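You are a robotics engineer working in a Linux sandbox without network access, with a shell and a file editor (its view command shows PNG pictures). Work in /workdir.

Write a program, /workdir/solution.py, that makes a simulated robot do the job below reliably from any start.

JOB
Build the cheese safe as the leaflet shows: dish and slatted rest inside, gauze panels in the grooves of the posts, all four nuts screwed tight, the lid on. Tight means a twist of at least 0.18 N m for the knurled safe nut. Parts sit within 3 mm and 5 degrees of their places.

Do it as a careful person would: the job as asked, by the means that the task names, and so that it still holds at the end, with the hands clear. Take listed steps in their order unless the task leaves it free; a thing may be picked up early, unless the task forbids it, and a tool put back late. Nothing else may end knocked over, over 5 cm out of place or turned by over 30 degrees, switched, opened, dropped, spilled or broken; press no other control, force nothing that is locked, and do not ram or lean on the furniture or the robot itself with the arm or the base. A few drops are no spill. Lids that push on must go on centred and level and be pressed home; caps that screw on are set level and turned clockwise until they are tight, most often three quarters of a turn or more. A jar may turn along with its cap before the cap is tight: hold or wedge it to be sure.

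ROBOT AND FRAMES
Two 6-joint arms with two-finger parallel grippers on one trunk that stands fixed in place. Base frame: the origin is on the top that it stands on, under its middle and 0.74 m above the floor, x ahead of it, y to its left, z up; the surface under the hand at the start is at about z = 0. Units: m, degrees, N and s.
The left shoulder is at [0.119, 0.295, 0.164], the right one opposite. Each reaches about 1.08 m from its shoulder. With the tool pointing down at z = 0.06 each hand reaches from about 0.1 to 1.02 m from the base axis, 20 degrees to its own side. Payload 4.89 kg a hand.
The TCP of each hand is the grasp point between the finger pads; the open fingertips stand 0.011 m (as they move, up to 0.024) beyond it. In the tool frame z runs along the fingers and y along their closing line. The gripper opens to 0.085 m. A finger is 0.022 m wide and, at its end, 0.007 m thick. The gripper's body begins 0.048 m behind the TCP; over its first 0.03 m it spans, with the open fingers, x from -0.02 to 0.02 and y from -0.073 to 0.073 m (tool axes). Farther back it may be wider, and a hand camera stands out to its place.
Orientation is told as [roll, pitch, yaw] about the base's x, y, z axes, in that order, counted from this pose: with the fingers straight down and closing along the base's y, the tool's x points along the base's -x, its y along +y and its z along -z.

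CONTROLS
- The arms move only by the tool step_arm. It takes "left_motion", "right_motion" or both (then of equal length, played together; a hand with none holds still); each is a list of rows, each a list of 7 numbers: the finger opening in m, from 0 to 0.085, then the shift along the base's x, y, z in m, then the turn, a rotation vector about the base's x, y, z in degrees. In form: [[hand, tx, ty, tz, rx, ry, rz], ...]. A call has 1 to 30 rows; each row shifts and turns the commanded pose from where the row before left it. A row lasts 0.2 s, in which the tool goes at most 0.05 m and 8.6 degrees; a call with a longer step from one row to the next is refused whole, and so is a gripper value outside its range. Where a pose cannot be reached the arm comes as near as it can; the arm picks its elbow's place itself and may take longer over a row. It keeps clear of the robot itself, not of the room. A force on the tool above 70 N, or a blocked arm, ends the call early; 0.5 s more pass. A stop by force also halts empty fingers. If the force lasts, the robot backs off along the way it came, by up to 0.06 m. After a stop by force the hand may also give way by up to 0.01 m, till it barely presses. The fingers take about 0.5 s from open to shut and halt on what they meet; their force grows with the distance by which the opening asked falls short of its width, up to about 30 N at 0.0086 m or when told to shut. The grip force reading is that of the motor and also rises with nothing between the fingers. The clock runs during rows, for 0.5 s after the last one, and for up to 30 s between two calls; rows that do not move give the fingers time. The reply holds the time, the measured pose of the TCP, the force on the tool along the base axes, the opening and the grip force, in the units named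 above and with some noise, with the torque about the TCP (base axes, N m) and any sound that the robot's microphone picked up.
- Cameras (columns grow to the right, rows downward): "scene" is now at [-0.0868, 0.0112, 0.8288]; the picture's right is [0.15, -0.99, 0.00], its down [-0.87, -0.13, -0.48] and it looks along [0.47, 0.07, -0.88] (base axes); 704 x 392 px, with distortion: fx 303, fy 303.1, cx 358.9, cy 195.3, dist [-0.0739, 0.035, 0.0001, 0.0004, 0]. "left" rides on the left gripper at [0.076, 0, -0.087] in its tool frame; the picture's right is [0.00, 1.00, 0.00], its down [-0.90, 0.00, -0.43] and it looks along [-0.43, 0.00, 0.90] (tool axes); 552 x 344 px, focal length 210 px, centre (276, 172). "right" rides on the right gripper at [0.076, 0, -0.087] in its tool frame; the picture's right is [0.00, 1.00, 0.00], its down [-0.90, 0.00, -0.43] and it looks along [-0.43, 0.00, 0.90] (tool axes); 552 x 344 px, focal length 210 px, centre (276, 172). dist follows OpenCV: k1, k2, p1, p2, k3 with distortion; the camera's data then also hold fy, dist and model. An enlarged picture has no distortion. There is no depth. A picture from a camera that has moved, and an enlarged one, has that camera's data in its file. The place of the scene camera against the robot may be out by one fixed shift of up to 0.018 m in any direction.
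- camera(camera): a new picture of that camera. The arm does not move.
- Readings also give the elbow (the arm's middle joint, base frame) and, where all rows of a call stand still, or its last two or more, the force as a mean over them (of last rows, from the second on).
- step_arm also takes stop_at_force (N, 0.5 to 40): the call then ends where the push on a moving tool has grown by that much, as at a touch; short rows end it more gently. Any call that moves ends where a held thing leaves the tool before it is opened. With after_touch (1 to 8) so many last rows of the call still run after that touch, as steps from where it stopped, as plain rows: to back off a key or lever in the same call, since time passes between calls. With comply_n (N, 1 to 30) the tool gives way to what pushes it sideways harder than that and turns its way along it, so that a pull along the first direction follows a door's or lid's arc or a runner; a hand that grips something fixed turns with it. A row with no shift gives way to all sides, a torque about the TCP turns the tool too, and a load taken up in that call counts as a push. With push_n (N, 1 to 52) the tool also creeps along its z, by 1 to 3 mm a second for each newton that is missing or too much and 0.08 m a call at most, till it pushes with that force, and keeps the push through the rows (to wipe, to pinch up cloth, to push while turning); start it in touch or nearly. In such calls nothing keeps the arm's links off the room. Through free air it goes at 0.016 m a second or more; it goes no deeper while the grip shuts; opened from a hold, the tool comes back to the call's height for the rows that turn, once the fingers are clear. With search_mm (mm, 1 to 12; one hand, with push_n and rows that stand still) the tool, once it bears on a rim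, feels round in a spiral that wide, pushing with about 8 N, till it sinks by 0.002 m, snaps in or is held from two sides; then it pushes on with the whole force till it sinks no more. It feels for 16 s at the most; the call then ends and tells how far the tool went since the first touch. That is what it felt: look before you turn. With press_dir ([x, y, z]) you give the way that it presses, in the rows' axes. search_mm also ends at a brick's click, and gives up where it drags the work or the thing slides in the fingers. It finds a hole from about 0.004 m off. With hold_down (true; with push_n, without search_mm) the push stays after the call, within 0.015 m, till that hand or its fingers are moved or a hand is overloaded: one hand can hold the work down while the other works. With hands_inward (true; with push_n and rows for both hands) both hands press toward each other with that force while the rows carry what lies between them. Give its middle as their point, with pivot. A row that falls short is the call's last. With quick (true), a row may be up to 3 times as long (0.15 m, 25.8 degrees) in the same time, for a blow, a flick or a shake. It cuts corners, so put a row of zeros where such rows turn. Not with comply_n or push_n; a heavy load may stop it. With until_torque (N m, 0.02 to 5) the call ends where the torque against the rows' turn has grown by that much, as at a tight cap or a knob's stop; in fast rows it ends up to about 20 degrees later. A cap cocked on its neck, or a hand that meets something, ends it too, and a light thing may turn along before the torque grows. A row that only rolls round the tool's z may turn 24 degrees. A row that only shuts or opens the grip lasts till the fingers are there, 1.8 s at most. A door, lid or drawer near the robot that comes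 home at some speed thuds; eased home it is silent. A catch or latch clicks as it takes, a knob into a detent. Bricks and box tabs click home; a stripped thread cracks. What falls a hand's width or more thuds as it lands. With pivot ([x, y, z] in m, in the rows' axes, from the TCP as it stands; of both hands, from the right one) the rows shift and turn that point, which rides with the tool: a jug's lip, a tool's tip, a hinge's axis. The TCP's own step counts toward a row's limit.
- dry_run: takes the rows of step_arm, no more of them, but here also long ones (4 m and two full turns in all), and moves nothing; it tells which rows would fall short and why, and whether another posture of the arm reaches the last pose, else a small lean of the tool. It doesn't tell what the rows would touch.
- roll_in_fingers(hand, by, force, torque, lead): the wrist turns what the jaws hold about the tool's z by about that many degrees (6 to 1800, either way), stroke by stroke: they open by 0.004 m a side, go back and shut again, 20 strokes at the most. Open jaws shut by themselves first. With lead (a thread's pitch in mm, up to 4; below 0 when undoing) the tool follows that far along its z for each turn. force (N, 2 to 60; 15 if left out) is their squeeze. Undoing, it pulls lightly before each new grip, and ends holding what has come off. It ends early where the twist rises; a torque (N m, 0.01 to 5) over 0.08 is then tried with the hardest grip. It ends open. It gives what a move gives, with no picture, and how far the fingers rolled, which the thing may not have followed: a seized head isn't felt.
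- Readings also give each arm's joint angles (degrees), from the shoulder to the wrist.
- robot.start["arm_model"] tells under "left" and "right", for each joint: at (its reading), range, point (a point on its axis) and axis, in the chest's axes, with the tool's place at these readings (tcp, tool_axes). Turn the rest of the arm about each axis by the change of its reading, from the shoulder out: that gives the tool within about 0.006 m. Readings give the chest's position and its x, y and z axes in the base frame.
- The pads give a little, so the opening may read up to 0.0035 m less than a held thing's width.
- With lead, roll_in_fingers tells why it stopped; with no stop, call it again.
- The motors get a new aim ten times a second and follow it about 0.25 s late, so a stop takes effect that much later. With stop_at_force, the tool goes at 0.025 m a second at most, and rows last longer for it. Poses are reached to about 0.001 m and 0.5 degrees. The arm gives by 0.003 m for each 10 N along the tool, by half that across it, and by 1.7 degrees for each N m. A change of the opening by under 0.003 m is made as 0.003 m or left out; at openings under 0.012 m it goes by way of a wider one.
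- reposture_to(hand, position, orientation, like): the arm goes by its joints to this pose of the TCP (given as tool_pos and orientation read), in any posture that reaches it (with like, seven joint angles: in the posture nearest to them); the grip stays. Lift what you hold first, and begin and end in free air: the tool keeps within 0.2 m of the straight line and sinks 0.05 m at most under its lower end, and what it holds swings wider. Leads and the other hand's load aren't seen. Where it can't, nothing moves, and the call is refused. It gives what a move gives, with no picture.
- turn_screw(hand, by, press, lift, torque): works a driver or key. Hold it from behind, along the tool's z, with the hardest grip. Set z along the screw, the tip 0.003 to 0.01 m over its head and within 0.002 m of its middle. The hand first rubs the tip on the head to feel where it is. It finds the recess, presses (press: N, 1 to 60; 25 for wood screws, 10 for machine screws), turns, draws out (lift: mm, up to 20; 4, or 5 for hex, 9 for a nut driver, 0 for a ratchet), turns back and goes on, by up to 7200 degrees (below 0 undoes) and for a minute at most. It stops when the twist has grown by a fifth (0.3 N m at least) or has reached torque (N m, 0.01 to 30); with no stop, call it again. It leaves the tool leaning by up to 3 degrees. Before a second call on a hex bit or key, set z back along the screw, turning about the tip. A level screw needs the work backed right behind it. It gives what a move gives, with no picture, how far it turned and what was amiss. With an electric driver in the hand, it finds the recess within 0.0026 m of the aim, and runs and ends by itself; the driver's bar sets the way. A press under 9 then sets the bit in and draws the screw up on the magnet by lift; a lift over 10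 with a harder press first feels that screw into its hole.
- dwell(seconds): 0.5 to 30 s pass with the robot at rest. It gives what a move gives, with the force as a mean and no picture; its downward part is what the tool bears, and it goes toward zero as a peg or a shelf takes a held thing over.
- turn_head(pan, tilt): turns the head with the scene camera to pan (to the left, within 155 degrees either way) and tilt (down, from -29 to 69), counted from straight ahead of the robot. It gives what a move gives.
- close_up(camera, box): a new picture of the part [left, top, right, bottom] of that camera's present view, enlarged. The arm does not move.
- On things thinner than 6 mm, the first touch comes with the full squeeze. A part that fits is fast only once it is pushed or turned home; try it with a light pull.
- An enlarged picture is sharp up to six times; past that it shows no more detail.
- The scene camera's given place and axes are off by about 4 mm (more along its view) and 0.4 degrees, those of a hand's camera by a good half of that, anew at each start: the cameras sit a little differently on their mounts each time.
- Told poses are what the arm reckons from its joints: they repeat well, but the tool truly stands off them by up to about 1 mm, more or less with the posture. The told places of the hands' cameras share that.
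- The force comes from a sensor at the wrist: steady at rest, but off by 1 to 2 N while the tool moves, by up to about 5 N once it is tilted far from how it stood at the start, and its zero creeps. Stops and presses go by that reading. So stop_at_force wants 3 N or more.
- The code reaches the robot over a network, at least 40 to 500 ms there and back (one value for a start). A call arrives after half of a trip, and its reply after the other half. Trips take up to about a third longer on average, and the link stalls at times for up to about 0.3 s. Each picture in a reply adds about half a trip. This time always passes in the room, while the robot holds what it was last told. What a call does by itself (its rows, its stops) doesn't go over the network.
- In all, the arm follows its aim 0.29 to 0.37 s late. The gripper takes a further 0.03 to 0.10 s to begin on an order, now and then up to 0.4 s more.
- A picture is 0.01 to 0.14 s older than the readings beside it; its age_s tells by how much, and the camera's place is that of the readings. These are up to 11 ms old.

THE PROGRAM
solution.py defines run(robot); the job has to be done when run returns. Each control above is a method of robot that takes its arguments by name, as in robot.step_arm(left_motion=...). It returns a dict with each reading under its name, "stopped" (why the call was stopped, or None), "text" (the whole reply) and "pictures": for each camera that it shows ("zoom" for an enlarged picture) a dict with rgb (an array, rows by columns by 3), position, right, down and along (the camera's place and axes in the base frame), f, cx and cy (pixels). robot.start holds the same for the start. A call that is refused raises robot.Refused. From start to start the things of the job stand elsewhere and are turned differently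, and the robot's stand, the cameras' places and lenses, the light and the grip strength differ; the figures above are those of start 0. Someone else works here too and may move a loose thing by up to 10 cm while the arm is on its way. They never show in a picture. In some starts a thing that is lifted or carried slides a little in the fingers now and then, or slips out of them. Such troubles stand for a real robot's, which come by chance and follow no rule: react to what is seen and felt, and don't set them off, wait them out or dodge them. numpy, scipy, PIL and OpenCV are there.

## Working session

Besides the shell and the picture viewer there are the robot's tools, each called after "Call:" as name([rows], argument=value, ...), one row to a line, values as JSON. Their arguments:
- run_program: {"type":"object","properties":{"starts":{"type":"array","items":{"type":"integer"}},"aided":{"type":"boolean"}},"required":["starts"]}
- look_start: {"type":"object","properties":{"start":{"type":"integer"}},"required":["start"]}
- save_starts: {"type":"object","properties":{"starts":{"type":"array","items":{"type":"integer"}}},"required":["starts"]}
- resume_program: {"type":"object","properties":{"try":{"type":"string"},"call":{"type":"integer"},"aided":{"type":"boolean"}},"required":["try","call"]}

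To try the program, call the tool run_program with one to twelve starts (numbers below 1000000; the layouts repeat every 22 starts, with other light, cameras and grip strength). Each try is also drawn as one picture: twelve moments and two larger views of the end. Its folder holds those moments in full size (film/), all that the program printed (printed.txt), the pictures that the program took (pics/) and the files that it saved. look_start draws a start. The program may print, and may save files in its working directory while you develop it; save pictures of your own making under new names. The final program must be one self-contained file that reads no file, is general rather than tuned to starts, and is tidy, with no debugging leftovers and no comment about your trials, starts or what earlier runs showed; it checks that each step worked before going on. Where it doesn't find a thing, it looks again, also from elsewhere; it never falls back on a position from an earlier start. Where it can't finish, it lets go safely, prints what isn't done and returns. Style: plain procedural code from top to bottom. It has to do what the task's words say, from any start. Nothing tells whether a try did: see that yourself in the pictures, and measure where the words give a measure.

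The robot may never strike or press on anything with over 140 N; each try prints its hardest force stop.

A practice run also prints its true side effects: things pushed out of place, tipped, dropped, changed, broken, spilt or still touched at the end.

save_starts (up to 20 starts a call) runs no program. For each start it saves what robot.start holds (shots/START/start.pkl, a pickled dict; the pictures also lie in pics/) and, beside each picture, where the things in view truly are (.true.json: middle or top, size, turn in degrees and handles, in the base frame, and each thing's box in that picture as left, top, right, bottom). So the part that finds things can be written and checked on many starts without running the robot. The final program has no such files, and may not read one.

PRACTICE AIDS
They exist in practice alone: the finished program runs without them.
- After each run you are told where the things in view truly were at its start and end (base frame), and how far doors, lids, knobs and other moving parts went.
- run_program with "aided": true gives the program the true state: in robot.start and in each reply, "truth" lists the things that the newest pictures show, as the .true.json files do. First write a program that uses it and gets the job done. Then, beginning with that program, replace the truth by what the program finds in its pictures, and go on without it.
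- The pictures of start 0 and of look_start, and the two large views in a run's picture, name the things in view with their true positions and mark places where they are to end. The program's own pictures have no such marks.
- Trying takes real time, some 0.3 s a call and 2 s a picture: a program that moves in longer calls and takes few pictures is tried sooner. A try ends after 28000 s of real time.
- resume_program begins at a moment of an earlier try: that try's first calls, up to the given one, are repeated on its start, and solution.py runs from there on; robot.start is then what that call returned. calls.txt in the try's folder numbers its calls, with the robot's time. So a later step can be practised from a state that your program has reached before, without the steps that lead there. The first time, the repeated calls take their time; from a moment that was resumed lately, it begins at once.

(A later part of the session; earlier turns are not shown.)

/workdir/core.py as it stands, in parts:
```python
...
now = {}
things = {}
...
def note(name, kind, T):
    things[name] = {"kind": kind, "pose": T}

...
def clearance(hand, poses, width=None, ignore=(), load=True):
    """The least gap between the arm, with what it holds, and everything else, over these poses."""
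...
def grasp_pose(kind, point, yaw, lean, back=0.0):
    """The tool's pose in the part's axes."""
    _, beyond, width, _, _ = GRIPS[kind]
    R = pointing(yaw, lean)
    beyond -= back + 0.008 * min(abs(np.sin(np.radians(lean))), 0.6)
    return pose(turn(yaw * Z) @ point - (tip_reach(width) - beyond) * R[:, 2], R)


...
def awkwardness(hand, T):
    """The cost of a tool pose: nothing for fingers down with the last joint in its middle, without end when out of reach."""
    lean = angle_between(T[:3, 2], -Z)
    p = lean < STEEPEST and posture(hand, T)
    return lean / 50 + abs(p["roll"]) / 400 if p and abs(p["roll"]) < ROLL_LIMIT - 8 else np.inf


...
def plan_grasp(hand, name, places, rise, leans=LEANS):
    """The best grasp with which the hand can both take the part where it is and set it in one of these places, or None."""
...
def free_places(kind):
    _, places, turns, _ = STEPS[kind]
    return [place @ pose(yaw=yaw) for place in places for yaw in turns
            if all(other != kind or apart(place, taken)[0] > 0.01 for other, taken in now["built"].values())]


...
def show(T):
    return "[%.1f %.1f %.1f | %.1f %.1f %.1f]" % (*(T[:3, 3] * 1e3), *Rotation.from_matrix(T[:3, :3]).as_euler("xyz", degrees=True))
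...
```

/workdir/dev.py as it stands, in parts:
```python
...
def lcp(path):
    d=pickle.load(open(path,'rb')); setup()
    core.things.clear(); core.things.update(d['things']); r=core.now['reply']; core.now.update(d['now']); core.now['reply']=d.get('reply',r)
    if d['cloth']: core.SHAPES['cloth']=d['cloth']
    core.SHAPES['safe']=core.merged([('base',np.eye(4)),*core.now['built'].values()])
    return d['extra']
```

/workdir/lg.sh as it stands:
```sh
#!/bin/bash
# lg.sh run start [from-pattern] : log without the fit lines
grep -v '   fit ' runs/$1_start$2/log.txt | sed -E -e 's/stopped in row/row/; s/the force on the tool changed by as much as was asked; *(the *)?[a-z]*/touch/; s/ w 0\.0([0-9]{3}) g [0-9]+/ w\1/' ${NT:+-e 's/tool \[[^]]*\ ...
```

```bash
cd /workdir && ls -d runs/*123; cat > t2.py <<'E'
from dev import *
import core,time
from core import *
class R:
    def dry_run(s,**k): return {'text':''}
f=glob.glob('runs/*123/cp_75.pkl')[0]
lcp(f); now['robot']=R(); note('table','table',np.eye(4))
for n in things: print(n,show(things[n]['pose']))
g=plan_grasp('left','rest',[things['safe']['pose']@p for p in free_places('rest')],.035)
part=things['rest']['pose']
for yaw in (0,180):
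  for lean in (0,-15,15,-28,28):
    T=part@grasp_pose('rest',(0,0,.04),yaw,lean)
    print(yaw,lean,awkwardness('left',T),[(n,round(clearance('left',[T],.026,[m for m in things if m!=n]),4)) for n in things if clearance('left',[T],.026,[m for m in things if m!=n])<.012])
E
python3 t2.py
```

```text
runs/012_start123
mast [-19.9 -0.1 0.0 | 0.0 0.0 0.0]
safe [409.9 149.9 0.7 | 0.0 -0.0 89.9]
frame [386.4 -185.3 17.9 | 0.1 -0.1 89.9]
lid [242.7 -132.7 8.7 | -0.3 -0.3 90.0]
tray [330.4 -185.3 0.0 | 0.0 0.0 0.0]
leaflet [490.4 -260.3 0.0 | 0.0 0.0 0.0]
furniture [665.4 14.7 0.0 | 0.0 0.0 0.0]
cloth [0.0 0.0 0.0 | 0.0 0.0 0.0]
brass 0 [273.1 -303.4 0.0 | 0.0 0.0 0.0]
brass 1 [216.1 -303.4 0.0 | 0.0 0.0 0.0]
brass 2 [197.2 -258.2 0.0 | 0.0 0.0 0.0]
brass 3 [257.9 -250.7 0.0 | 0.0 0.0 0.0]
rack [329.3 487.0 3.0 | 0.0 0.1 -0.2]
long 0 [374.3 486.9 10.8 | 0.1 -0.0 89.8]
long 1 [439.3 486.7 10.7 | 0.1 -0.0 89.8]
short 2 [304.1 418.1 11.0 | 0.1 -0.0 89.8]
short 3 [304.5 556.1 11.0 | 0.1 -0.0 89.8]
post 4 [224.0 388.3 11.2 | 0.1 -0.0 89.8]
post 5 [224.2 454.3 11.2 | 0.1 -0.0 89.8]
post 6 [224.4 520.3 11.2 | 0.1 -0.0 89.8]
post 7 [224.5 586.3 11.2 | 0.1 -0.0 89.8]
table [0.0 0.0 0.0 | 0.0 0.0 0.0]Traceback (most recent call last):
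  File "/workdir/t2.py", line 9, in <module>
    g=plan_grasp('left','rest',[things['safe']['pose']@p for p in free_places('rest')],.035)
  File "/workdir/core.py", line 1168, in plan_grasp
    kind = things[name]["kind"]
           ~~~~~~^^^^^^
KeyError: 'rest'
```

Call:
run_program(starts=[132,134,135,136,137,140,142,145,146,147,150,153])

```text
start 132: the program ran to its end; ended at 452 s after 269 calls; force stops 0; side effects: cs long0 is still touched; picture: runs/019_start132/film.png
truly, at the start (base frame, m): cheese safe base middle [0.189, 0.101, 0.08], turned -86.0 degrees; grooved safe post middle [0.225, 0.484, 0.066], turned 90.0 degrees; grooved safe post middle [0.225, 0.418, 0.066], turned 90.0 degrees; grooved safe post middle [0.225, 0.352, 0.066], turned 90.0 degrees; long gauze panel middle [0.375, 0.385, 0.063], turned -90.0 degrees; long gauze panel middle [0.44, 0.385, 0.063], turned -90.0 degrees; short gauze panel middle [0.305, 0.454, 0.063], turned -90.0 degrees; short gauze panel middle [0.305, 0.316, 0.063], turned -90.0 degrees; little vinegar dish middle [0.581, 0.27, 0.015], turned -147.0 degrees; slatted cheese rest middle [0.567, 0.452, 0.03], turned -89.0 degrees; safe top frame middle [0.386, -0.285, 0.024], turned -90.0 degrees; cheese safe lid middle [0.242, -0.233, 0.03], turned -90.0 degrees; knurled safe nut middle [0.149, -0.229, 0.009], turned 124.0 degrees; knurled safe nut middle [0.205, -0.401, 0.017], turned 96.0 degrees; knurled safe nut middle [0.271, -0.347, 0.017], turned -90.0 degrees; knurled safe nut middle [0.271, -0.399, 0.017], turned -90.0 degrees
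truly, at the end (base frame, m): cheese safe base middle [0.406, 0.048, 0.08], turned -88.0 degrees; grooved safe post middle [0.464, 0.146, 0.073], turned -177.0 degrees; grooved safe post middle [0.34, 0.14, 0.073], turned -88.0 degrees; grooved safe post middle [0.348, -0.05, 0.073], turned 2.0 degrees; grooved safe post middle [0.472, -0.045, 0.073], turned 93.0 degrees; long gauze panel middle [0.344, 0.04, 0.209], turned 93.0 degrees; long gauze panel middle [0.44, 0.385, 0.063], turned -90.0 degrees; short gauze panel middle [0.305, 0.454, 0.063], turned -90.0 degrees; short gauze panel middle [0.305, 0.316, 0.063], turned -90.0 degrees; little vinegar dish middle [0.406, 0.048, 0.025], turned -113.0 degrees; slatted cheese rest middle [0.406, 0.047, 0.037], turned 93.0 degrees; safe top frame middle [0.386, -0.285, 0.024], turned -90.0 degrees; cheese safe lid middle [0.242, -0.233, 0.03], turned -90.0 degrees; knurled safe nut middle [0.149, -0.229, 0.009], turned 124.0 degrees; knurled safe nut middle [0.271, -0.399, 0.017], turned -90.0 degrees; cheese safe leaflet middle [0.577, -0.36, 0.133], turned -90.0 degrees
FAILED Trouble('the long 0 did not go in')

start 134: the program ran to its end; ended at 835 s after 363 calls; force stops 0; side effects: none; picture: runs/019_start134/film.png
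truly, at the start (base frame, m): cheese safe base middle [0.21, 0.177, 0.08], turned -27.0 degrees; grooved safe post middle [0.225, 0.584, 0.066], turned 90.0 degrees; grooved safe post middle [0.225, 0.518, 0.066], turned 90.0 degrees; grooved safe post middle [0.225, 0.452, 0.066], turned 90.0 degrees; grooved safe post middle [0.225, 0.386, 0.066], turned 90.0 degrees; long gauze panel middle [0.375, 0.485, 0.063], turned -90.0 degrees; long gauze panel middle [0.44, 0.485, 0.063], turned -90.0 degrees; short gauze panel middle [0.305, 0.554, 0.063], turned -90.0 degrees; short gauze panel middle [0.305, 0.416, 0.063], turned -90.0 degrees; little vinegar dish middle [0.562, 0.373, 0.018], turned 34.0 degrees; slatted cheese rest middle [0.576, 0.61, 0.022], turned 140.0 degrees; safe top frame middle [0.386, -0.185, 0.024], turned -90.0 degrees; cheese safe lid middle [0.242, -0.133, 0.03], turned -90.0 degrees; knurled safe nut middle [0.146, -0.157, 0.009], turned -39.0 degrees; knurled safe nut middle [0.215, -0.299, 0.017], turned -90.0 degrees; knurled safe nut middle [0.271, -0.247, 0.017], turned -90.0 degrees
truly, at the end (base frame, m): cheese safe base middle [0.409, 0.15, 0.08], turned -90.0 degrees; grooved safe post middle [0.471, 0.245, 0.073], turned -180.0 degrees; grooved safe post middle [0.347, 0.244, 0.073], turned -89.0 degrees; grooved safe post middle [0.348, 0.054, 0.073], turned 1.0 degrees; grooved safe post middle [0.472, 0.055, 0.073], turned 90.0 degrees; long gauze panel middle [0.472, 0.15, 0.076], turned 90.0 degrees; long gauze panel middle [0.348, 0.15, 0.076], turned 90.0 degrees; short gauze panel middle [0.41, 0.055, 0.076], turned -180.0 degrees; short gauze panel middle [0.409, 0.245, 0.076], turned -180.0 degrees; little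 vinegar dish middle [0.409, 0.15, 0.025], turned 3.0 degrees; slatted cheese rest middle [0.409, 0.15, 0.037], turned 90.0 degrees; safe top frame middle [0.386, -0.185, 0.024], turned -90.0 degrees; cheese safe lid middle [0.242, -0.133, 0.03], turned -90.0 degrees; knurled safe nut middle [0.146, -0.157, 0.009], turned -39.0 degrees; knurled safe nut middle [0.215, -0.299, 0.017], turned -90.0 degrees; knurled safe nut middle [0.271, -0.247, 0.017], turned -90.0 degrees
FAILED Trouble('the hand cannot take the frame')

start 135: the program ran to its end; ended at 637 s after 314 calls; force stops 0; side effects: cs long0 is still touched; picture: runs/019_start135/film.png
truly, at the start (base frame, m): cheese safe base middle [0.201, 0.06, 0.08], turned 99.0 degrees; grooved safe post middle [0.275, 0.484, 0.066], turned 90.0 degrees; grooved safe post middle [0.275, 0.418, 0.066], turned 90.0 degrees; grooved safe post middle [0.275, 0.352, 0.066], turned 90.0 degrees; grooved safe post middle [0.275, 0.286, 0.066], turned 90.0 degrees; long gauze panel middle [0.425, 0.385, 0.063], turned -90.0 degrees; long gauze panel middle [0.49, 0.385, 0.063], turned -90.0 degrees; short gauze panel middle [0.355, 0.454, 0.063], turned -90.0 degrees; short gauze panel middle [0.355, 0.316, 0.063], turned -90.0 degrees; little vinegar dish middle [0.635, 0.269, 0.018], turned -9.0 degrees; slatted cheese rest middle [0.65, 0.484, 0.026], turned -117.0 degrees; safe top frame middle [0.436, -0.285, 0.024], turned -90.0 degrees; cheese safe lid middle [0.292, -0.233, 0.03], turned -90.0 degrees; knurled safe nut middle [0.265, -0.399, 0.017], turned -90.0 degrees; knurled safe nut middle [0.321, -0.347, 0.017], turned -90.0 degrees; knurled safe nut middle [0.321, -0.399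, 0.017], turned -90.0 degrees
truly, at the end (base frame, m): cheese safe base middle [0.411, 0.05, 0.08], turned 89.0 degrees; grooved safe post middle [0.475, 0.144, 0.073], turned 180.0 degrees; grooved safe post middle [0.352, 0.146, 0.073], turned -91.0 degrees; grooved safe post middle [0.347, -0.044, 0.073], turned -1.0 degrees; grooved safe post middle [0.471, -0.047, 0.073], turned 89.0 degrees; long gauze panel middle [0.474, 0.044, 0.21], turned 89.0 degrees; long gauze panel middle [0.35, 0.051, 0.076], turned 89.0 degrees; short gauze panel middle [0.355, 0.454, 0.063], turned -90.0 degrees; short gauze panel middle [0.355, 0.316, 0.063], turned -90.0 degrees; little vinegar dish middle [0.411, 0.05, 0.025], turned -1.0 degrees; slatted cheese rest middle [0.412, 0.05, 0.037], turned 89.0 degrees; safe top frame middle [0.436, -0.285, 0.024], turned -90.0 degrees; cheese safe lid middle [0.292, -0.233, 0.03], turned -90.0 degrees; knurled safe nut middle [0.265, -0.399, 0.017], turned -90.0 degrees; knurled safe nut middle [0.321, -0.347, 0.017], turned -90.0 degrees; knurled safe nut middle [0.321, -0.399, 0.017], turned -90.0 degrees
FAILED Trouble('the long 0 did not go in')

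start 136: the program ran to its end; ended at 632 s after 346 calls; force stops 0; side effects: none; picture: runs/019_start136/film.png
truly, at the start (base frame, m): cheese safe base middle [0.196, 0.146, 0.08], turned 82.0 degrees; grooved safe post middle [0.275, 0.534, 0.066], turned 90.0 degrees; grooved safe post middle [0.275, 0.468, 0.066], turned 90.0 degrees; grooved safe post middle [0.275, 0.402, 0.066], turned 90.0 degrees; grooved safe post middle [0.275, 0.336, 0.066], turned 90.0 degrees; long gauze panel middle [0.425, 0.435, 0.063], turned -90.0 degrees; long gauze panel middle [0.49, 0.435, 0.063], turned -90.0 degrees; short gauze panel middle [0.355, 0.504, 0.063], turned -90.0 degrees; short gauze panel middle [0.355, 0.366, 0.063], turned -90.0 degrees; little vinegar dish middle [0.618, 0.343, 0.018], turned 3.0 degrees; slatted cheese rest middle [0.632, 0.477, 0.03], turned 117.0 degrees; safe top frame middle [0.436, -0.235, 0.024], turned -90.0 degrees; cheese safe lid middle [0.292, -0.183, 0.03], turned -90.0 degrees; knurled safe nut middle [0.265, -0.349, 0.017], turned -90.0 degrees; knurled safe nut middle [0.419, -0.089, 0.01], turned 127.0 degrees; knurled safe nut middle [0.309, -0.379, 0.012], turned 11.0 degrees
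truly, at the end (base frame, m): cheese safe base middle [0.409, 0.099, 0.08], turned 91.0 degrees; grooved safe post middle [0.469, 0.195, 0.073], turned -179.0 degrees; grooved safe post middle [0.346, 0.193, 0.073], turned -88.0 degrees; grooved safe post middle [0.348, 0.003, 0.073], turned 1.0 degrees; grooved safe post middle [0.472, 0.005, 0.073], turned 91.0 degrees; long gauze panel middle [0.47, 0.099, 0.076], turned 91.0 degrees; long gauze panel middle [0.347, 0.098, 0.076], turned 91.0 degrees; short gauze panel middle [0.355, 0.504, 0.063], turned -90.0 degrees; short gauze panel middle [0.349, 0.364, 0.063], turned -90.0 degrees; little vinegar dish middle [0.408, 0.099, 0.025], turned -67.0 degrees; slatted cheese rest middle [0.409, 0.099, 0.037], turned 91.0 degrees; safe top frame middle [0.436, -0.235, 0.024], turned -90.0 degrees; cheese safe lid middle [0.292, -0.183, 0.03], turned -90.0 degrees; knurled safe nut middle [0.265, -0.349, 0.017], turned -90.0 degrees; knurled safe nut middle [0.419, -0.089, 0.01], turned 127.0 degrees; knurled safe nut middle [0.309, -0.379, 0.012], turned 11.0 degrees
FAILED Trouble('the hand cannot take the short 2')

start 137: the program ran to its end; ended at 524 s after 286 calls; force stops 0; side effects: cs long0 is still touched; picture: runs/019_start137/film.png
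truly, at the start (base frame, m): cheese safe base middle [0.215, 0.055, 0.08], turned -102.0 degrees; grooved safe post middle [0.275, 0.434, 0.066], turned 90.0 degrees; grooved safe post middle [0.275, 0.368, 0.066], turned 90.0 degrees; grooved safe post middle [0.275, 0.302, 0.066], turned 90.0 degrees; grooved safe post middle [0.275, 0.236, 0.066], turned 90.0 degrees; long gauze panel middle [0.425, 0.335, 0.063], turned -90.0 degrees; long gauze panel middle [0.49, 0.335, 0.063], turned -90.0 degrees; short gauze panel middle [0.355, 0.404, 0.063], turned -90.0 degrees; short gauze panel middle [0.355, 0.266, 0.063], turned -90.0 degrees; little vinegar dish middle [0.636, 0.251, 0.018], turned -103.0 degrees; slatted cheese rest middle [0.626, 0.422, 0.03], turned 100.0 degrees; safe top frame middle [0.436, -0.335, 0.024], turned -90.0 degrees; cheese safe lid middle [0.292, -0.283, 0.03], turned -90.0 degrees; knurled safe nut middle [0.21, -0.43, 0.009], turned -160.0 degrees; knurled safe nut middle [0.277, -0.421, 0.017], turned 100.0 degrees; knurled safe nut middle [0.321, -0.397, 0.017], turned -90.0 degrees
truly, at the end (base frame, m): cheese safe base middle [0.406, -0.004, 0.08], turned -88.0 degrees; grooved safe post middle [0.465, 0.093, 0.073], turned -178.0 degrees; grooved safe post middle [0.342, 0.09, 0.073], turned -87.0 degrees; grooved safe post middle [0.347, -0.101, 0.073], turned 2.0 degrees; grooved safe post middle [0.471, -0.096, 0.073], turned 92.0 degrees; long gauze panel middle [0.345, -0.007, 0.209], turned 91.0 degrees; long gauze panel middle [0.49, 0.335, 0.063], turned -90.0 degrees; short gauze panel middle [0.355, 0.404, 0.063], turned -90.0 degrees; short gauze panel middle [0.355, 0.266, 0.063], turned -90.0 degrees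; little vinegar dish middle [0.406, -0.004, 0.025], turned -91.0 degrees; slatted cheese rest middle [0.406, -0.003, 0.037], turned -88.0 degrees; safe top frame middle [0.436, -0.335, 0.024], turned -90.0 degrees; cheese safe lid middle [0.292, -0.283, 0.03], turned -90.0 degrees; knurled safe nut middle [0.21, -0.43, 0.009], turned -160.0 degrees; knurled safe nut middle [0.277, -0.421, 0.017], turned 100.0 degrees; knurled safe nut middle [0.321, -0.397, 0.017], turned -90.0 degrees
FAILED Trouble('the long 0 did not go in')

start 140: the program ran to its end; ended at 532 s after 279 calls; force stops 0; side effects: cs long0 is still touched; picture: runs/019_start140/film.png
truly, at the start (base frame, m): cheese safe base middle [0.212, 0.044, 0.08], turned 88.0 degrees; grooved safe post middle [0.275, 0.484, 0.066], turned 90.0 degrees; grooved safe post middle [0.275, 0.418, 0.066], turned 90.0 degrees; grooved safe post middle [0.275, 0.352, 0.066], turned 90.0 degrees; grooved safe post middle [0.275, 0.286, 0.066], turned 90.0 degrees; long gauze panel middle [0.425, 0.385, 0.063], turned -90.0 degrees; long gauze panel middle [0.49, 0.385, 0.063], turned -90.0 degrees; short gauze panel middle [0.355, 0.454, 0.063], turned -90.0 degrees; short gauze panel middle [0.355, 0.316, 0.063], turned -90.0 degrees; little vinegar dish middle [0.581, 0.27, 0.018], turned 28.0 degrees; slatted cheese rest middle [0.624, 0.4, 0.03], turned 106.0 degrees; safe top frame middle [0.436, -0.285, 0.024], turned -90.0 degrees; cheese safe lid middle [0.292, -0.233, 0.03], turned -90.0 degrees; knurled safe nut middle [0.064, -0.219, 0.009], turned -147.0 degrees; knurled safe nut middle [0.241, -0.394, 0.017], turned -30.0 degrees; knurled safe nut middle [0.321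, -0.347, 0.017], turned -90.0 degrees
truly, at the end (base frame, m): cheese safe base middle [0.407, 0.043, 0.08], turned 93.0 degrees; grooved safe post middle [0.463, 0.142, 0.073], turned -177.0 degrees; grooved safe post middle [0.34, 0.134, 0.073], turned -86.0 degrees; grooved safe post middle [0.35, -0.056, 0.073], turned 3.0 degrees; grooved safe post middle [0.474, -0.049, 0.073], turned 93.0 degrees; long gauze panel middle [0.346, 0.038, 0.21], turned 93.0 degrees; long gauze panel middle [0.49, 0.385, 0.063], turned -90.0 degrees; short gauze panel middle [0.355, 0.454, 0.063], turned -90.0 degrees; short gauze panel middle [0.355, 0.316, 0.063], turned -90.0 degrees; little vinegar dish middle [0.407, 0.043, 0.025], turned -20.0 degrees; slatted cheese rest middle [0.407, 0.043, 0.037], turned 93.0 degrees; safe top frame middle [0.436, -0.285, 0.024], turned -90.0 degrees; cheese safe lid middle [0.292, -0.233, 0.03], turned -90.0 degrees; knurled safe nut middle [0.064, -0.219, 0.009], turned -147.0 degrees; knurled safe nut middle [0.321, -0.347, 0.017], turned -90.0 degrees; knurled safe nut middle [0.321, -0.399, 0.017], turned -90.0 degrees
FAILED Trouble('the long 0 did not go in')

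start 142: the program ran to its end; ended at 829 s after 370 calls; force stops 0; side effects: none; picture: runs/019_start142/film.png
truly, at the start (base frame, m): cheese safe base middle [0.211, 0.13, 0.08], turned 81.0 degrees; grooved safe post middle [0.275, 0.584, 0.066], turned 90.0 degrees; grooved safe post middle [0.275, 0.518, 0.066], turned 90.0 degrees; grooved safe post middle [0.275, 0.452, 0.066], turned 90.0 degrees; grooved safe post middle [0.275, 0.386, 0.066], turned 90.0 degrees; long gauze panel middle [0.425, 0.485, 0.063], turned -90.0 degrees; long gauze panel middle [0.49, 0.485, 0.063], turned -90.0 degrees; short gauze panel middle [0.355, 0.554, 0.063], turned -90.0 degrees; short gauze panel middle [0.355, 0.416, 0.063], turned -90.0 degrees; little vinegar dish middle [0.596, 0.342, 0.014], turned 166.0 degrees; slatted cheese rest middle [0.638, 0.572, 0.026], turned 64.0 degrees; safe top frame middle [0.436, -0.185, 0.024], turned -90.0 degrees; cheese safe lid middle [0.292, -0.133, 0.03], turned -90.0 degrees; knurled safe nut middle [0.244, -0.313, 0.017], turned -121.0 degrees; knurled safe nut middle [0.313, -0.253, 0.017], turned 44.0 degrees; knurled safe nut middle [0.321, -0.299, 0.017], turned -90.0 degrees
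truly, at the end (base frame, m): cheese safe base middle [0.412, 0.145, 0.08], turned 92.0 degrees; grooved safe post middle [0.47, 0.243, 0.073], turned -178.0 degrees; grooved safe post middle [0.346, 0.238, 0.073], turned -89.0 degrees; grooved safe post middle [0.354, 0.048, 0.073], turned 2.0 degrees; grooved safe post middle [0.478, 0.053, 0.073], turned 92.0 degrees; long gauze panel middle [0.35, 0.143, 0.076], turned 92.0 degrees; long gauze panel middle [0.473, 0.148, 0.076], turned 92.0 degrees; short gauze panel middle [0.416, 0.051, 0.076], turned -178.0 degrees; short gauze panel middle [0.409, 0.241, 0.076], turned -177.0 degrees; little vinegar dish middle [0.412, 0.145, 0.025], turned -161.0 degrees; slatted cheese rest middle [0.412, 0.145, 0.037], turned -88.0 degrees; safe top frame middle [0.436, -0.185, 0.024], turned -90.0 degrees; cheese safe lid middle [0.292, -0.133, 0.03], turned -90.0 degrees; knurled safe nut middle [0.15, -0.145, 0.009], turned 36.0 degrees; knurled safe nut middle [0.244, -0.313, 0.017], turned -121.0 degrees; knurled safe nut middle [0.313, -0.253, 0.017], turned 44.0 degrees
FAILED Trouble('the hand cannot take the frame')

start 145: the program ran to its end; ended at 172 s after 81 calls; force stops 0; side effects: none; picture: runs/019_start145/film.png
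truly, at the start (base frame, m): cheese safe base middle [0.251, 0.161, 0.08], turned -124.0 degrees; grooved safe post middle [0.225, 0.452, 0.066], turned 90.0 degrees; grooved safe post middle [0.225, 0.386, 0.066], turned 90.0 degrees; long gauze panel middle [0.375, 0.485, 0.063], turned -90.0 degrees; long gauze panel middle [0.44, 0.485, 0.063], turned -90.0 degrees; short gauze panel middle [0.305, 0.554, 0.063], turned -90.0 degrees; short gauze panel middle [0.305, 0.416, 0.063], turned -90.0 degrees; little vinegar dish middle [0.566, 0.367, 0.018], turned 29.0 degrees; slatted cheese rest middle [0.601, 0.56, 0.027], turned 107.0 degrees; safe top frame middle [0.386, -0.185, 0.024], turned -90.0 degrees; cheese safe lid middle [0.242, -0.133, 0.03], turned -90.0 degrees; knurled safe nut middle [0.197, -0.255, 0.017], turned 10.0 degrees; knurled safe nut middle [0.215, -0.299, 0.017], turned -90.0 degrees; knurled safe nut middle [0.256, -0.248, 0.017], turned 43.0 degrees; knurled safe nut middle [0.271, -0.299, 0.017], turned -90.0 degrees; safe shelf board middle [0.54, 0.485, 0.004], turned -90.0 degrees
truly, at the end (base frame, m): cheese safe base middle [0.409, 0.152, 0.08], turned -90.0 degrees; grooved safe post middle [0.225, 0.452, 0.066], turned 90.0 degrees; grooved safe post middle [0.225, 0.386, 0.066], turned 90.0 degrees; long gauze panel middle [0.375, 0.485, 0.063], turned -90.0 degrees; long gauze panel middle [0.44, 0.485, 0.063], turned -90.0 degrees; short gauze panel middle [0.305, 0.554, 0.063], turned -90.0 degrees; short gauze panel middle [0.305, 0.416, 0.063], turned -90.0 degrees; little vinegar dish middle [0.409, 0.152, 0.025], turned 19.0 degrees; slatted cheese rest middle [0.601, 0.56, 0.027], turned 107.0 degrees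; safe top frame middle [0.386, -0.185, 0.024], turned -90.0 degrees; cheese safe lid middle [0.242, -0.133, 0.03], turned -90.0 degrees; knurled safe nut middle [0.197, -0.255, 0.017], turned 10.0 degrees; knurled safe nut middle [0.215, -0.299, 0.017], turned -90.0 degrees; knurled safe nut middle [0.256, -0.248, 0.017], turned 43.0 degrees; knurled safe nut middle [0.271, -0.299, 0.017], turned -90.0 degrees; safe shelf board middle [0.54, 0.485, 0.004], turned -90.0 degrees
FAILED Trouble('the hand cannot take the rest')

start 146: the program ran to its end; ended at 719 s after 364 calls; force stops 0; side effects: none; picture: runs/019_start146/film.png
truly, at the start (base frame, m): cheese safe base middle [0.224, 0.12, 0.08], turned 59.0 degrees; long gauze panel middle [0.375, 0.485, 0.063], turned -90.0 degrees; long gauze panel middle [0.44, 0.485, 0.063], turned -90.0 degrees; short gauze panel middle [0.305, 0.554, 0.063], turned -90.0 degrees; short gauze panel middle [0.305, 0.416, 0.063], turned -90.0 degrees; little vinegar dish middle [0.595, 0.341, 0.018], turned 24.0 degrees; slatted cheese rest middle [0.563, 0.453, 0.03], turned 91.0 degrees; safe top frame middle [0.386, -0.185, 0.024], turned -90.0 degrees; cheese safe lid middle [0.242, -0.133, 0.03], turned -90.0 degrees; knurled safe nut middle [0.079, -0.22, 0.009], turned -10.0 degrees; knurled safe nut middle [0.204, -0.335, 0.013], turned -4.0 degrees; knurled safe nut middle [0.37, -0.34, 0.013], turned 180.0 degrees; knurled safe nut middle [0.271, -0.299, 0.017], turned -90.0 degrees; safe panel board middle [0.33, 0.485, 0.01], turned -90.0 degrees; safe shelf board middle [0.559, 0.457, 0.004], turned -91.0 degrees; cheese safe leaflet middle [0.577, -0.26, 0.133], turned -90.0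 degrees
truly, at the end (base frame, m): cheese safe base middle [0.411, 0.15, 0.08], turned 90.0 degrees; grooved safe post middle [0.473, 0.245, 0.073], turned 179.0 degrees; grooved safe post middle [0.349, 0.245, 0.073], turned -90.0 degrees; grooved safe post middle [0.349, 0.055, 0.073], turned -1.0 degrees; grooved safe post middle [0.472, 0.055, 0.073], turned 89.0 degrees; long gauze panel middle [0.349, 0.15, 0.076], turned 90.0 degrees; long gauze panel middle [0.473, 0.15, 0.076], turned 90.0 degrees; short gauze panel middle [0.411, 0.054, 0.076], turned -180.0 degrees; short gauze panel middle [0.412, 0.244, 0.076], turned -180.0 degrees; little vinegar dish middle [0.411, 0.15, 0.025], turned 74.0 degrees; slatted cheese rest middle [0.411, 0.149, 0.037], turned -90.0 degrees; safe top frame middle [0.386, -0.185, 0.024], turned -90.0 degrees; cheese safe lid middle [0.242, -0.133, 0.03], turned -90.0 degrees; knurled safe nut middle [0.079, -0.22, 0.009], turned -10.0 degrees; knurled safe nut middle [0.204, -0.335, 0.013], turned -4.0 degrees; knurled safe nut middle [0.37, -0.34, 0.013], turned 180.0 degrees
FAILED Trouble('the hand cannot take the frame')

start 147: the program ran to its end; ended at 643 s after 392 calls; force stops 0; side effects: none; picture: runs/019_start147/film.png
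truly, at the start (base frame, m): cheese safe base middle [0.216, -0.039, 0.08], turned 122.0 degrees; grooved safe post middle [0.275, 0.384, 0.066], turned 90.0 degrees; grooved safe post middle [0.275, 0.318, 0.066], turned 90.0 degrees; grooved safe post middle [0.275, 0.252, 0.066], turned 90.0 degrees; long gauze panel middle [0.425, 0.285, 0.063], turned -90.0 degrees; long gauze panel middle [0.49, 0.285, 0.063], turned -90.0 degrees; short gauze panel middle [0.355, 0.354, 0.063], turned -90.0 degrees; short gauze panel middle [0.355, 0.216, 0.063], turned -90.0 degrees; little vinegar dish middle [0.563, 0.163, 0.018], turned 159.0 degrees; slatted cheese rest middle [0.627, 0.386, 0.026], turned -31.0 degrees; safe top frame middle [0.436, -0.385, 0.024], turned -90.0 degrees; cheese safe lid middle [0.292, -0.333, 0.03], turned -90.0 degrees; knurled safe nut middle [0.16, -0.379, 0.009], turned 120.0 degrees; knurled safe nut middle [0.275, -0.491, 0.017], turned 19.0 degrees; knurled safe nut middle [0.39, -0.236, 0.009], turned 86.0 degrees; knurled safe nut middle [0.321, -0.499, 0.017], turned -90.0 degrees
truly, at the end (base frame, m): cheese safe base middle [0.411, -0.053, 0.08], turned 90.0 degrees; grooved safe post middle [0.349, 0.042, 0.073], turned -90.0 degrees; grooved safe post middle [0.473, 0.043, 0.073], turned -180.0 degrees; grooved safe post middle [0.473, -0.148, 0.073], turned 90.0 degrees; grooved safe post middle [0.349, -0.148, 0.073], turned 0.0 degrees; long gauze panel middle [0.473, -0.053, 0.076], turned -90.0 degrees; long gauze panel middle [0.349, -0.053, 0.076], turned -90.0 degrees; short gauze panel middle [0.411, -0.149, 0.076], turned -180.0 degrees; short gauze panel middle [0.412, 0.043, 0.076], turned 0.0 degrees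; little vinegar dish middle [0.41, -0.053, 0.025], turned 109.0 degrees; slatted cheese rest middle [0.411, -0.053, 0.037], turned -90.0 degrees; safe top frame middle [0.436, -0.385, 0.024], turned -90.0 degrees; cheese safe lid middle [0.292, -0.333, 0.03], turned -90.0 degrees; knurled safe nut middle [0.16, -0.379, 0.009], turned 120.0 degrees; knurled safe nut middle [0.275, -0.491, 0.017], turned 19.0 degrees; knurled safe nut middle [0.39, -0.236, 0.009], turned 86.0 degrees
FAILED Trouble('the hand cannot take the frame')

start 150: the program ran to its end; ended at 164 s after 89 calls; force stops 0; side effects: none; picture: runs/019_start150/film.png
truly, at the start (base frame, m): cheese safe base middle [0.192, 0.136, 0.08], turned -97.0 degrees; grooved safe post middle [0.275, 0.534, 0.066], turned 90.0 degrees; grooved safe post middle [0.275, 0.468, 0.066], turned 90.0 degrees; grooved safe post middle [0.275, 0.402, 0.066], turned 90.0 degrees; grooved safe post middle [0.275, 0.336, 0.066], turned 90.0 degrees; long gauze panel middle [0.425, 0.435, 0.063], turned -90.0 degrees; long gauze panel middle [0.49, 0.435, 0.063], turned -90.0 degrees; short gauze panel middle [0.355, 0.504, 0.063], turned -90.0 degrees; short gauze panel middle [0.355, 0.366, 0.063], turned -90.0 degrees; little vinegar dish middle [0.617, 0.346, 0.018], turned -118.0 degrees; slatted cheese rest middle [0.622, 0.565, 0.026], turned 17.0 degrees; safe top frame middle [0.436, -0.235, 0.024], turned -90.0 degrees; cheese safe lid middle [0.292, -0.183, 0.03], turned -90.0 degrees; knurled safe nut middle [0.162, -0.219, 0.009], turned -120.0 degrees; knurled safe nut middle [0.259, -0.361, 0.017], turned -39.0 degrees; knurled safe nut middle [0.44, -0.09, 0.01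], turned 63.0 degrees
truly, at the end (base frame, m): cheese safe base middle [0.409, 0.1, 0.08], turned -90.0 degrees; grooved safe post middle [0.275, 0.534, 0.066], turned 90.0 degrees; grooved safe post middle [0.275, 0.468, 0.066], turned 90.0 degrees; grooved safe post middle [0.275, 0.402, 0.066], turned 90.0 degrees; grooved safe post middle [0.275, 0.336, 0.066], turned 90.0 degrees; long gauze panel middle [0.425, 0.435, 0.063], turned -90.0 degrees; long gauze panel middle [0.49, 0.435, 0.063], turned -90.0 degrees; short gauze panel middle [0.355, 0.504, 0.063], turned -90.0 degrees; short gauze panel middle [0.355, 0.366, 0.063], turned -90.0 degrees; little vinegar dish middle [0.617, 0.346, 0.018], turned -118.0 degrees; slatted cheese rest middle [0.622, 0.565, 0.026], turned 17.0 degrees; safe top frame middle [0.436, -0.235, 0.024], turned -90.0 degrees; cheese safe lid middle [0.292, -0.183, 0.03], turned -90.0 degrees; knurled safe nut middle [0.162, -0.219, 0.009], turned -120.0 degrees; knurled safe nut middle [0.259, -0.361, 0.017], turned -39.0 degrees; knurled safe nut middle [0.44, -0.09, 0.01], turned 63.0 degrees
FAILED Trouble('the dish could not be set in')

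start 153: the program ran to its end; ended at 182 s after 91 calls; force stops 0; side effects: none; picture: runs/019_start153/film.png
truly, at the start (base frame, m): cheese safe base middle [0.193, -0.013, 0.08], turned -92.0 degrees; grooved safe post middle [0.175, 0.434, 0.066], turned 90.0 degrees; grooved safe post middle [0.175, 0.368, 0.066], turned 90.0 degrees; grooved safe post middle [0.175, 0.302, 0.066], turned 90.0 degrees; grooved safe post middle [0.175, 0.236, 0.066], turned 90.0 degrees; long gauze panel middle [0.325, 0.335, 0.063], turned -90.0 degrees; long gauze panel middle [0.39, 0.335, 0.063], turned -90.0 degrees; short gauze panel middle [0.255, 0.404, 0.063], turned -90.0 degrees; short gauze panel middle [0.255, 0.266, 0.063], turned -90.0 degrees; little vinegar dish middle [0.555, 0.202, 0.017], turned -57.0 degrees; slatted cheese rest middle [0.543, 0.373, 0.03], turned -74.0 degrees; safe top frame middle [0.336, -0.335, 0.024], turned -90.0 degrees; cheese safe lid middle [0.192, -0.283, 0.03], turned -90.0 degrees; knurled safe nut middle [0.221, -0.397, 0.017], turned -90.0 degrees; knurled safe nut middle [0.221, -0.449, 0.017], turned -90.0 degrees; cheese safe leaflet middle [0.527, -0.41, 0.133], turned -90.0 degrees
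truly, at the end (base frame, m): cheese safe base middle [0.41, -0.003, 0.08], turned -90.0 degrees; grooved safe post middle [0.175, 0.434, 0.066], turned 90.0 degrees; grooved safe post middle [0.175, 0.368, 0.066], turned 90.0 degrees; grooved safe post middle [0.175, 0.302, 0.066], turned 92.0 degrees; grooved safe post middle [0.175, 0.236, 0.066], turned 90.0 degrees; long gauze panel middle [0.325, 0.335, 0.063], turned -90.0 degrees; long gauze panel middle [0.39, 0.335, 0.063], turned -90.0 degrees; short gauze panel middle [0.255, 0.404, 0.063], turned -90.0 degrees; short gauze panel middle [0.255, 0.266, 0.063], turned -90.0 degrees; little vinegar dish middle [0.409, -0.003, 0.025], turned -93.0 degrees; slatted cheese rest middle [0.543, 0.373, 0.03], turned -74.0 degrees; safe top frame middle [0.336, -0.335, 0.024], turned -90.0 degrees; cheese safe lid middle [0.192, -0.283, 0.03], turned -90.0 degrees; cheese safe leaflet middle [0.527, -0.41, 0.133], turned -90.0 degrees; safe lid board middle [0.28, -0.335, 0.009], turned -90.0 degrees; safe panel board middle [0.28, 0.335, 0.01], turned -90.0 degrees
FAILED Trouble('the hand cannot take the rest')
```

```bash
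cd /workdir
for s in 132 134 135 136 137 140 142 145 146 147 150 153; do echo "== $s $(grep CHECKP runs/019_start$s/log.txt | tail -1 | cut -c1-80)"; grep -E "TROUBLE|SLIP|NOT SEEN" runs/019_start$s/log.txt | sed -E 's/tool \[[^]]*\] F.*g [0-9]+//' | cut -c1-130; done; NT=1 W=150 ./lg.sh 019 132 "post 7 done" | grep -v CHECKP | head -32
```

```text
== 132  452.3 CHECKPOINT failed call 269 wall 1431 cpu 23
 451.2 TROUBLE the long 0 did not go in
== 134  835.2 CHECKPOINT failed call 363 wall 2238 cpu 27
 833.3 TROUBLE the hand cannot take the frame
== 135  636.9 CHECKPOINT failed call 314 wall 1926 cpu 25
 635.5 TROUBLE the long 0 did not go in
== 136  632.2 CHECKPOINT failed call 346 wall 1800 cpu 27
 609.9 SLIP short 2  stopped in row 8 (left hand): the held thing left the tool;  None
 609.9 TROUBLE the short 2 slipped out of the fingers
 613.3 TROUBLE the short 2 is not where it was
 629.2 TROUBLE the hand cannot take the short 2
== 137  524.2 CHECKPOINT failed call 286 wall 1566 cpu 23
 177.2 SLIP rest  stopped in row 19 (left hand): the held thing left the tool; None
 177.2 TROUBLE the rest slipped out of the fingers
 523.0 TROUBLE the long 0 did not go in
== 140  531.5 CHECKPOINT failed call 279 wall 1593 cpu 22
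 530.2 TROUBLE the long 0 did not go in
== 142  828.9 CHECKPOINT failed call 370 wall 2403 cpu 30
 827.0 TROUBLE the hand cannot take the frame
== 145  171.6 CHECKPOINT failed call 81 wall 543 cpu 12
 168.9 TROUBLE the hand cannot take the rest
== 146  718.8 CHECKPOINT failed call 364 wall 2004 cpu 28
 717.1 TROUBLE the hand cannot take the frame
== 147  643.3 CHECKPOINT failed call 392 wall 1943 cpu 28
 440.4 NOT SEEN IN PLACE long 1
 502.9 TROUBLE the short 2 is not where it was
 507.1 TROUBLE the short 2 is not where it was
 641.8 TROUBLE the hand cannot take the frame
== 150  164.2 CHECKPOINT failed call 89 wall 487 cpu 17
 123.0 TROUBLE the dish is not where it was
 133.3 TROUBLE the dish is not where it was
 143.7 TROUBLE the dish is not where it was
 154.4 TROUBLE the dish is not where it was
== 153  181.5 CHECKPOINT failed call 91 wall 581 cpu 13
 133.4 TROUBLE the dish is not where it was
 180.1 TROUBLE the hand cannot take the rest
 394.5 plan long 0 cost 0.34 [-28.0 0.0 116.4 | 0.0 0.0 0.0]
 405.6 at grasp long 0 True [-0.8 -0.6 0.3 | 0.2 -0.0 0.0] F [-0.3, -0.1, 0.2] T [0.01, -0.03, 0.0] w216
 406.7 closed F [-1.0, -0.2, 0.3] T [0.03, 0.04, 0.0] w059
 409.4 held long 0 [0.1 0.0 -0.0 | -0.0 -0.0 0.0] 0.67 wide [0.2 0.0 -0.0 | -0.0 -0.2 0.0] 0.67 
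 418.1 held long 0 [0.2 -0.1 -0.0 | 0.0 -0.0 -0.1] 0.67 wide [0.5 -0.1 -0.0 | 0.1 1.5 -0.1] 0.78 SLID
 419.9 held long 0 [0.2 -0.1 -0.0 | 0.0 0.0 -0.0] 0.69 wide [0.2 -0.1 -0.0 | 0.0 0.7 -0.0] 0.76 
 419.9 lined up [-0.3 -0.1 124.4 | -0.1 0.3 -0.4] safe [407.5 50.8 -0.4 | 0.1 0.2 90.7]
 429.6 held long 0 [0.0 0.3 -0.0 | -0.1 0.0 0.1] 0.59 wide [-0.3 0.3 -0.0 | -0.2 1.7 0.2] 0.60 
 431.4 held long 0 [0.0 0.1 -0.0 | 0.1 0.1 -0.0] 0.64 wide [-0.1 0.1 -0.0 | 0.1 0.3 -0.0] 0.63 
 431.4 lined up [-1.6 1.8 126.8 | 0.1 -0.1 -0.1] safe [407.1 49.9 -0.7 | 0.0 0.2 91.2]
 441.1 held long 0 [0.1 -0.1 -0.0 | -0.0 -0.1 -0.0] 0.56 wide [0.3 -0.1 -0.0 | 0.0 -0.4 -0.1] 0.60 
 442.9 held long 0 [0.2 -0.0 -0.0 | -0.0 -0.0 -0.0] 0.51 wide [0.6 -0.0 -0.0 | 0.0 1.5 -0.0] 0.53 
 442.9 lined up [1.4 0.0 126.2 | 0.3 -0.4 -0.4] safe [405.2 47.5 -0.4 | 0.1 0.2 92.6]
 451.2 TROUBLE the long 0 did not go in
 451.2 Traceback (most recent call last):
<run_path>.Trouble: the long 0 did not go in
```

```bash
cd /workdir && for s in 134 135 136 137 140 142 146 147; do echo "== $s"; NT=1 W=150 ./lg.sh 019 $s "post 7 done" | grep -E "plan|levelled|lined up \[|in grooves False|swung False|corner False|placed" | sed -E 's/safe \[.*//; s/ T \[.*//; s/\| [-0-9. ]*\] +0\.[0-9]+$//' | cut -c8-75 | paste -sd' ' | sed 's/plan/\nplan/g'; done 2>&1 | cut -c1-330
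```

```text
== 134

plan long 1 cost 0.34 [-28.0 0.0 116.4 | 0.0 0.0 0.0] lined up [-0.1 -0.6 125.3 | -0.1 0.1 0.1]  levelled [-0.1 0.6 111.4 | 0.1 0.1 -0.1] F [0.0, -0.1, 0.7] placed long 1 [0.0 -2.2 0.5  
plan long 0 cost 0.34 [-28.0 0.0 116.4 | 0.0 0.0 0.0] lined up [-0.2 -0.1 124.5 | -0.2 0.1 -0.2]  levelled [0.3 1.3 110.7 | 0.2 -0.1 0.3] F [0.6, -0.6, 0.9] placed long 0 [0.0 -2.0 0.5  
plan short 2 cost 0.17 [0.0 0.0 116.4 | 0.0 0.0 0.0] lined up [0.0 0.3 124.9 | -0.1 -0.1 0.1]  levelled [-0.3 0.3 111.0 | 0.1 0.1 -0.2] F [0.7, 0.1, 1.8] placed short 2 [0.0 -2.1 0.7  
plan short 3 cost 0.17 [0.0 0.0 116.4 | 0.0 0.0 0.0] lined up [-0.6 -0.2 125.4 | -0.2 0.0 -0.1]  levelled [0.2 0.9 110.8 | 0.2 0.0 -0.1] F [0.7, 0.8, 1.2] placed short 3 [0.1 -0.1 0.4 
== 135

plan long 1 cost 0.35 [-28.0 0.0 116.4 | 0.0 0.0 0.0] lined up [-0.9 -0.4 125.3 | 0.0 0.1 -0.6]  levelled [0.5 -0.2 108.0 | -0.1 0.2 0.0] F [0.0, 0.1, 0.5] placed long 1 [-0.0 -0.2 0.7  
plan long 0 cost 0.36 [-28.0 0.0 116.4 | 0.0 0.0 0.0] lined up [-0.4 -0.1 125.2 | 0.0 0.0 -0.3]  levelled [0.2 0.6 106.9 | 0.0 -0.1 0.2] F [0.0, 0.1, -0.2] in grooves False [-2.2 0.4 101.2 | 0.0 0.2 0.3] F [-0.4, 0.2, -1.0] lined up [-1.5 1.1 126.5 | 0.1 0.2 0.2]  lined up [0.3 -0.0 126.5 | -0.1 -0.1 0.2] 
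== 136

plan long 1 cost 0.35 [-28.0 0.0 116.4 | 0.0 0.0 0.0] lined up [-0.4 -0.6 125.3 | 0.1 0.3 -0.0]  levelled [0.4 1.0 111.4 | -0.1 -0.1 -0.0] F [-0.5, 0.6, 1.7] corner False [2.3 -0.6 113.8 | -0.2 -3.1 0.5] F [-0.2, 0.6, 1.0] swung False [2.3 -0.6 113.8 | -0.2 -3.1 0.5] F [-0.2, 0.6, 1.0] in grooves False [2.3 -0.6 113.8 | -0.2 -3.
plan long 0 cost 0.36 [-28.0 0.0 116.4 | 0.0 0.0 0.0] lined up [0.3 0.1 125.1 | 0.1 -0.1 0.2]  levelled [0.3 0.1 114.6 | 0.1 -0.1 0.2] F [-0.4, 0.6, 2.2] placed long 0 [-0.0 1.9 0.7  
plan short 2 cost 0.23 [0.0 0.0 116.4 | 0.0 0.0 0.0] 
plan short 2 cost 0.23 [0.0 0.0 116.4 | 0.0 0.0 0.0]
== 137

plan long 0 cost 0.35 [-28.0 0.0 116.4 | 0.0 0.0 0.0] lined up [-1.6 0.9 125.3 | 0.2 0.7 0.2]  lined up [-1.5 0.6 126.5 | -0.0 0.3 -0.0]  lined up [-0.6 2.0 126.6 | 0.3 -0.5 -0.4] 
== 140

plan long 0 cost 0.34 [-28.0 0.0 116.4 | 0.0 0.0 0.0] lined up [0.1 -0.2 125.4 | -0.0 -0.1 0.1]  lined up [-0.8 0.7 126.8 | 0.1 -0.2 -0.1]  lined up [-1.7 0.2 126.4 | 0.1 0.5 -0.1] 
== 142

plan long 0 cost 0.33 [-28.0 0.0 116.4 | 0.0 0.0 0.0] lined up [-0.2 -0.1 125.0 | -0.1 0.1 -0.2]  levelled [0.5 0.8 111.0 | -0.1 0.0 -0.2] F [0.5, -0.8, 0.3] placed long 0 [0.0 2.7 0.5  
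plan long 1 cost 0.36 [-28.0 0.0 116.4 | 0.0 0.0 0.0] lined up [0.1 -0.6 125.4 | 0.0 -0.0 -0.3]  levelled [0.5 0.7 110.0 | 0.0 -0.0 -0.3] F [0.5, -0.4, 0.2] placed long 1 [-0.0 1.8 0.5  
plan short 2 cost 0.19 [0.0 0.0 116.4 | 0.0 0.0 0.0] lined up [0.1 0.4 125.4 | -0.0 -0.2 0.1]  levelled [0.4 0.3 111.7 | -0.0 -0.2 0.1] F [0.5, -0.3, 0.0] placed short 2 [0.0 -2.4 0.6  
plan short 3 cost 0.19 [0.0 0.0 116.4 | 0.0 0.0 0.0] lined up [-0.1 -0.4 125.5 | -0.2 -0.0 -0.2]  levelled [0.3 -0.2 111.1 | -0.2 -0.0 0.3] F [0.3, -0.2, 0.4] placed short 3 [-0.0 -2.3 0.6 
== 146

plan long 0 cost 0.33 [-28.0 0.0 116.4 | 0.0 0.0 0.0] lined up [-1.1 0.5 124.9 | 0.2 0.1 -0.1]  levelled [0.5 -0.0 109.2 | -0.2 0.0 -0.1] F [0.8, -0.5, 1.1] placed long 0 [-0.0 1.1 0.2  
plan long 1 cost 0.35 [-28.0 0.0 116.4 | 0.0 0.0 0.0] lined up [-0.8 -0.2 124.5 | 0.1 0.3 0.0]  levelled [-0.6 1.2 108.8 | 0.4 0.2 0.0] F [0.4, -0.7, 0.8] placed long 1 [0.0 1.0 0.7  
plan short 2 cost 0.17 [0.0 0.0 116.4 | 0.0 0.0 0.0] lined up [0.1 1.3 124.9 | 0.3 0.0 0.0]  levelled [-0.2 -0.1 111.1 | -0.3 0.1 0.1] F [0.8, -0.4, 1.6] placed short 2 [-0.0 0.3 0.6  
plan short 3 cost 0.17 [0.0 0.0 116.4 | 0.0 0.0 0.0] lined up [0.4 -0.3 125.2 | -0.1 -0.1 0.3]  levelled [-0.3 0.3 110.7 | 0.3 0.1 -0.2] F [0.5, -0.1, 1.0] placed short 3 [-0.0 1.1 0.6 
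== 147

plan long 1 cost 0.36 [28.0 -0.0 116.4 | 0.0 0.0 180.0] lined up [-0.3 0.6 125.1 | -0.0 0.2 -0.1]  levelled [-0.2 -0.7 114.0 | 0.1 -0.0 -0.1] F [-0.1, -0.9, 0.0] placed long 1 [0.0 -2.5 0.8  
plan long 0 cost 0.38 [28.0 -0.0 116.4 | 0.0 0.0 180.0] lined up [-0.1 -0.6 123.9 | -0.2 0.1 0.0]  levelled [-0.5 0.7 111.8 | 0.2 0.2 -0.1] F [0.7, -1.1, -0.1] placed long 0 [-0.0 -1.4 0.5  
plan short 2 cost 0.28 [0.0 0.0 116.4 | 0.0 0.0 180.0] 
plan short 2 cost 0.28 [0.0 0.0 116.4 | 0.0 0.0 180.0] 
plan short 2 cost 0.28 [0.0 0.0 116.4 | 0.0 0.0 180.0] lined up [-0.2 -1.3 125.6 | -0.3 0.2 0.1]  levelled [-0.3 0.1 113.7 | 0.1 0.1 0.0] F [0.5, -0.7, 0.0] swung False [0.9 -0.4 108.5 | 0.4 0.7 -0.2] F [0.6, -1.1, 0.3] in grooves False [0.9 -0.4 108.5 | 0.4 0.7 -0.2] F [0.6, -1.1, 0.3] lined up [2.0 -0.4 124.8 | 0.0 -0.8 -0.1] 
plan short 3 cost 0.31 [0.0 0.0 116.4 | 0.0 0.0 0.0] lined up [0.7 -0.0 125.6 | -0.2 -0.3 0.3]  levelled [0.2 -0.3 112.4 | 0.1 -0.1 -0.2] F [1.0, -0.3, -0.2] placed short 3 [0.0 0.5 0.7 
```

```bash
cd /workdir && for s in 132 137 140 135 136 146; do echo "== $s"; awk '/plan long/{f=1;n=0} f&&n<5{print; n++}' runs/019_start$s/log.txt | grep -E "fit long" | head -3 | cut -c1-110; done; grep -n "" runs/019_start132/calls.txt | sed -n '236,252p' | cut -c1-100 | paste -sd' '
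```

```text
== 132
 399.0    fit long [374.8 384.9 8.6 | -0.2 0.0 90.0] share 0.73 0.86 0.62 204 colour 0.99 zoom 1.5
 400.6    fit long [376.8 384.8 8.1 | -1.1 0.0 90.0] share 0.73 0.80 0.66 232 colour 0.99 zoom 1.5
== 137
 466.4    fit long [426.5 335.1 6.1 | -1.4 0.0 90.2] share 0.78 0.80 0.76 223 colour 0.99 zoom 1.5
 475.7    fit long [427.1 335.0 40.9 | -1.7 0.1 90.1] share 0.62 0.63 0.60 64 colour 1.00 zoom 1.3
== 140
 469.9    fit long [424.2 384.5 6.7 | 0.3 0.1 90.1] share 0.78 0.81 0.75 222 colour 1.00 zoom 1.5
 471.9    fit long [422.3 384.5 7.1 | 1.2 0.1 90.1] share 0.75 0.80 0.71 219 colour 1.00 zoom 1.6
== 135
 478.0    fit long [490.1 385.0 3.9 | -0.1 -0.0 89.9] share 0.83 0.85 0.82 199 colour 0.82 zoom 1.5
 480.2    fit long [491.3 385.1 4.4 | -0.6 -0.0 89.8] share 0.72 0.75 0.69 229 colour 0.53 zoom 1.6
 552.1    fit long [424.8 385.3 4.0 | -0.1 -0.0 89.9] share 0.73 0.75 0.71 223 colour 0.97 zoom 1.5
== 136
 447.6    fit long [489.2 434.8 8.0 | 0.5 -0.2 89.9] share 0.77 0.84 0.72 216 colour 0.99 zoom 1.5
 456.9    fit long [489.4 434.6 43.1 | 0.5 -0.1 89.9] share 0.67 0.69 0.65 57 colour 0.88 zoom 1.3
 532.2    fit long [424.8 434.8 8.0 | 0.0 -0.2 89.7] share 0.84 0.87 0.82 193 colour 1.00 zoom 1.5
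== 146
 446.2    fit long [375.8 485.7 5.5 | -0.7 0.1 90.1] share 0.81 0.82 0.79 234 colour 0.77 zoom 1.5
 448.3    fit long [374.2 485.9 5.9 | 0.2 0.1 90.1] share 0.76 0.81 0.71 227 colour 0.97 zoom 1.6
 516.5    fit long [440.4 485.4 5.3 | -0.5 0.1 90.1] share 0.60 0.71 0.51 153 colour 0.77 zoom 1.5
236:236 409.4 s step_arm 237:237 409.5 s close_up 238:238 416.8 s step_arm 239:239 418.1 s step_arm 240:240 418.2 s close_up 241:241 418.4 s close_up 242:242 419.9 s step_arm 243:243 420.0 s close_up 244:244 420.2 s close_up 245:245 421.5 s dwell 246:246 422.8 s step_arm 247:247 425.9 s step_arm 248:248 428.2 s step_arm 249:249 429.6 s step_arm 250:250 429.7 s close_up 251:251 429.9 s close_up 252:252 431.4 s step_arm
```

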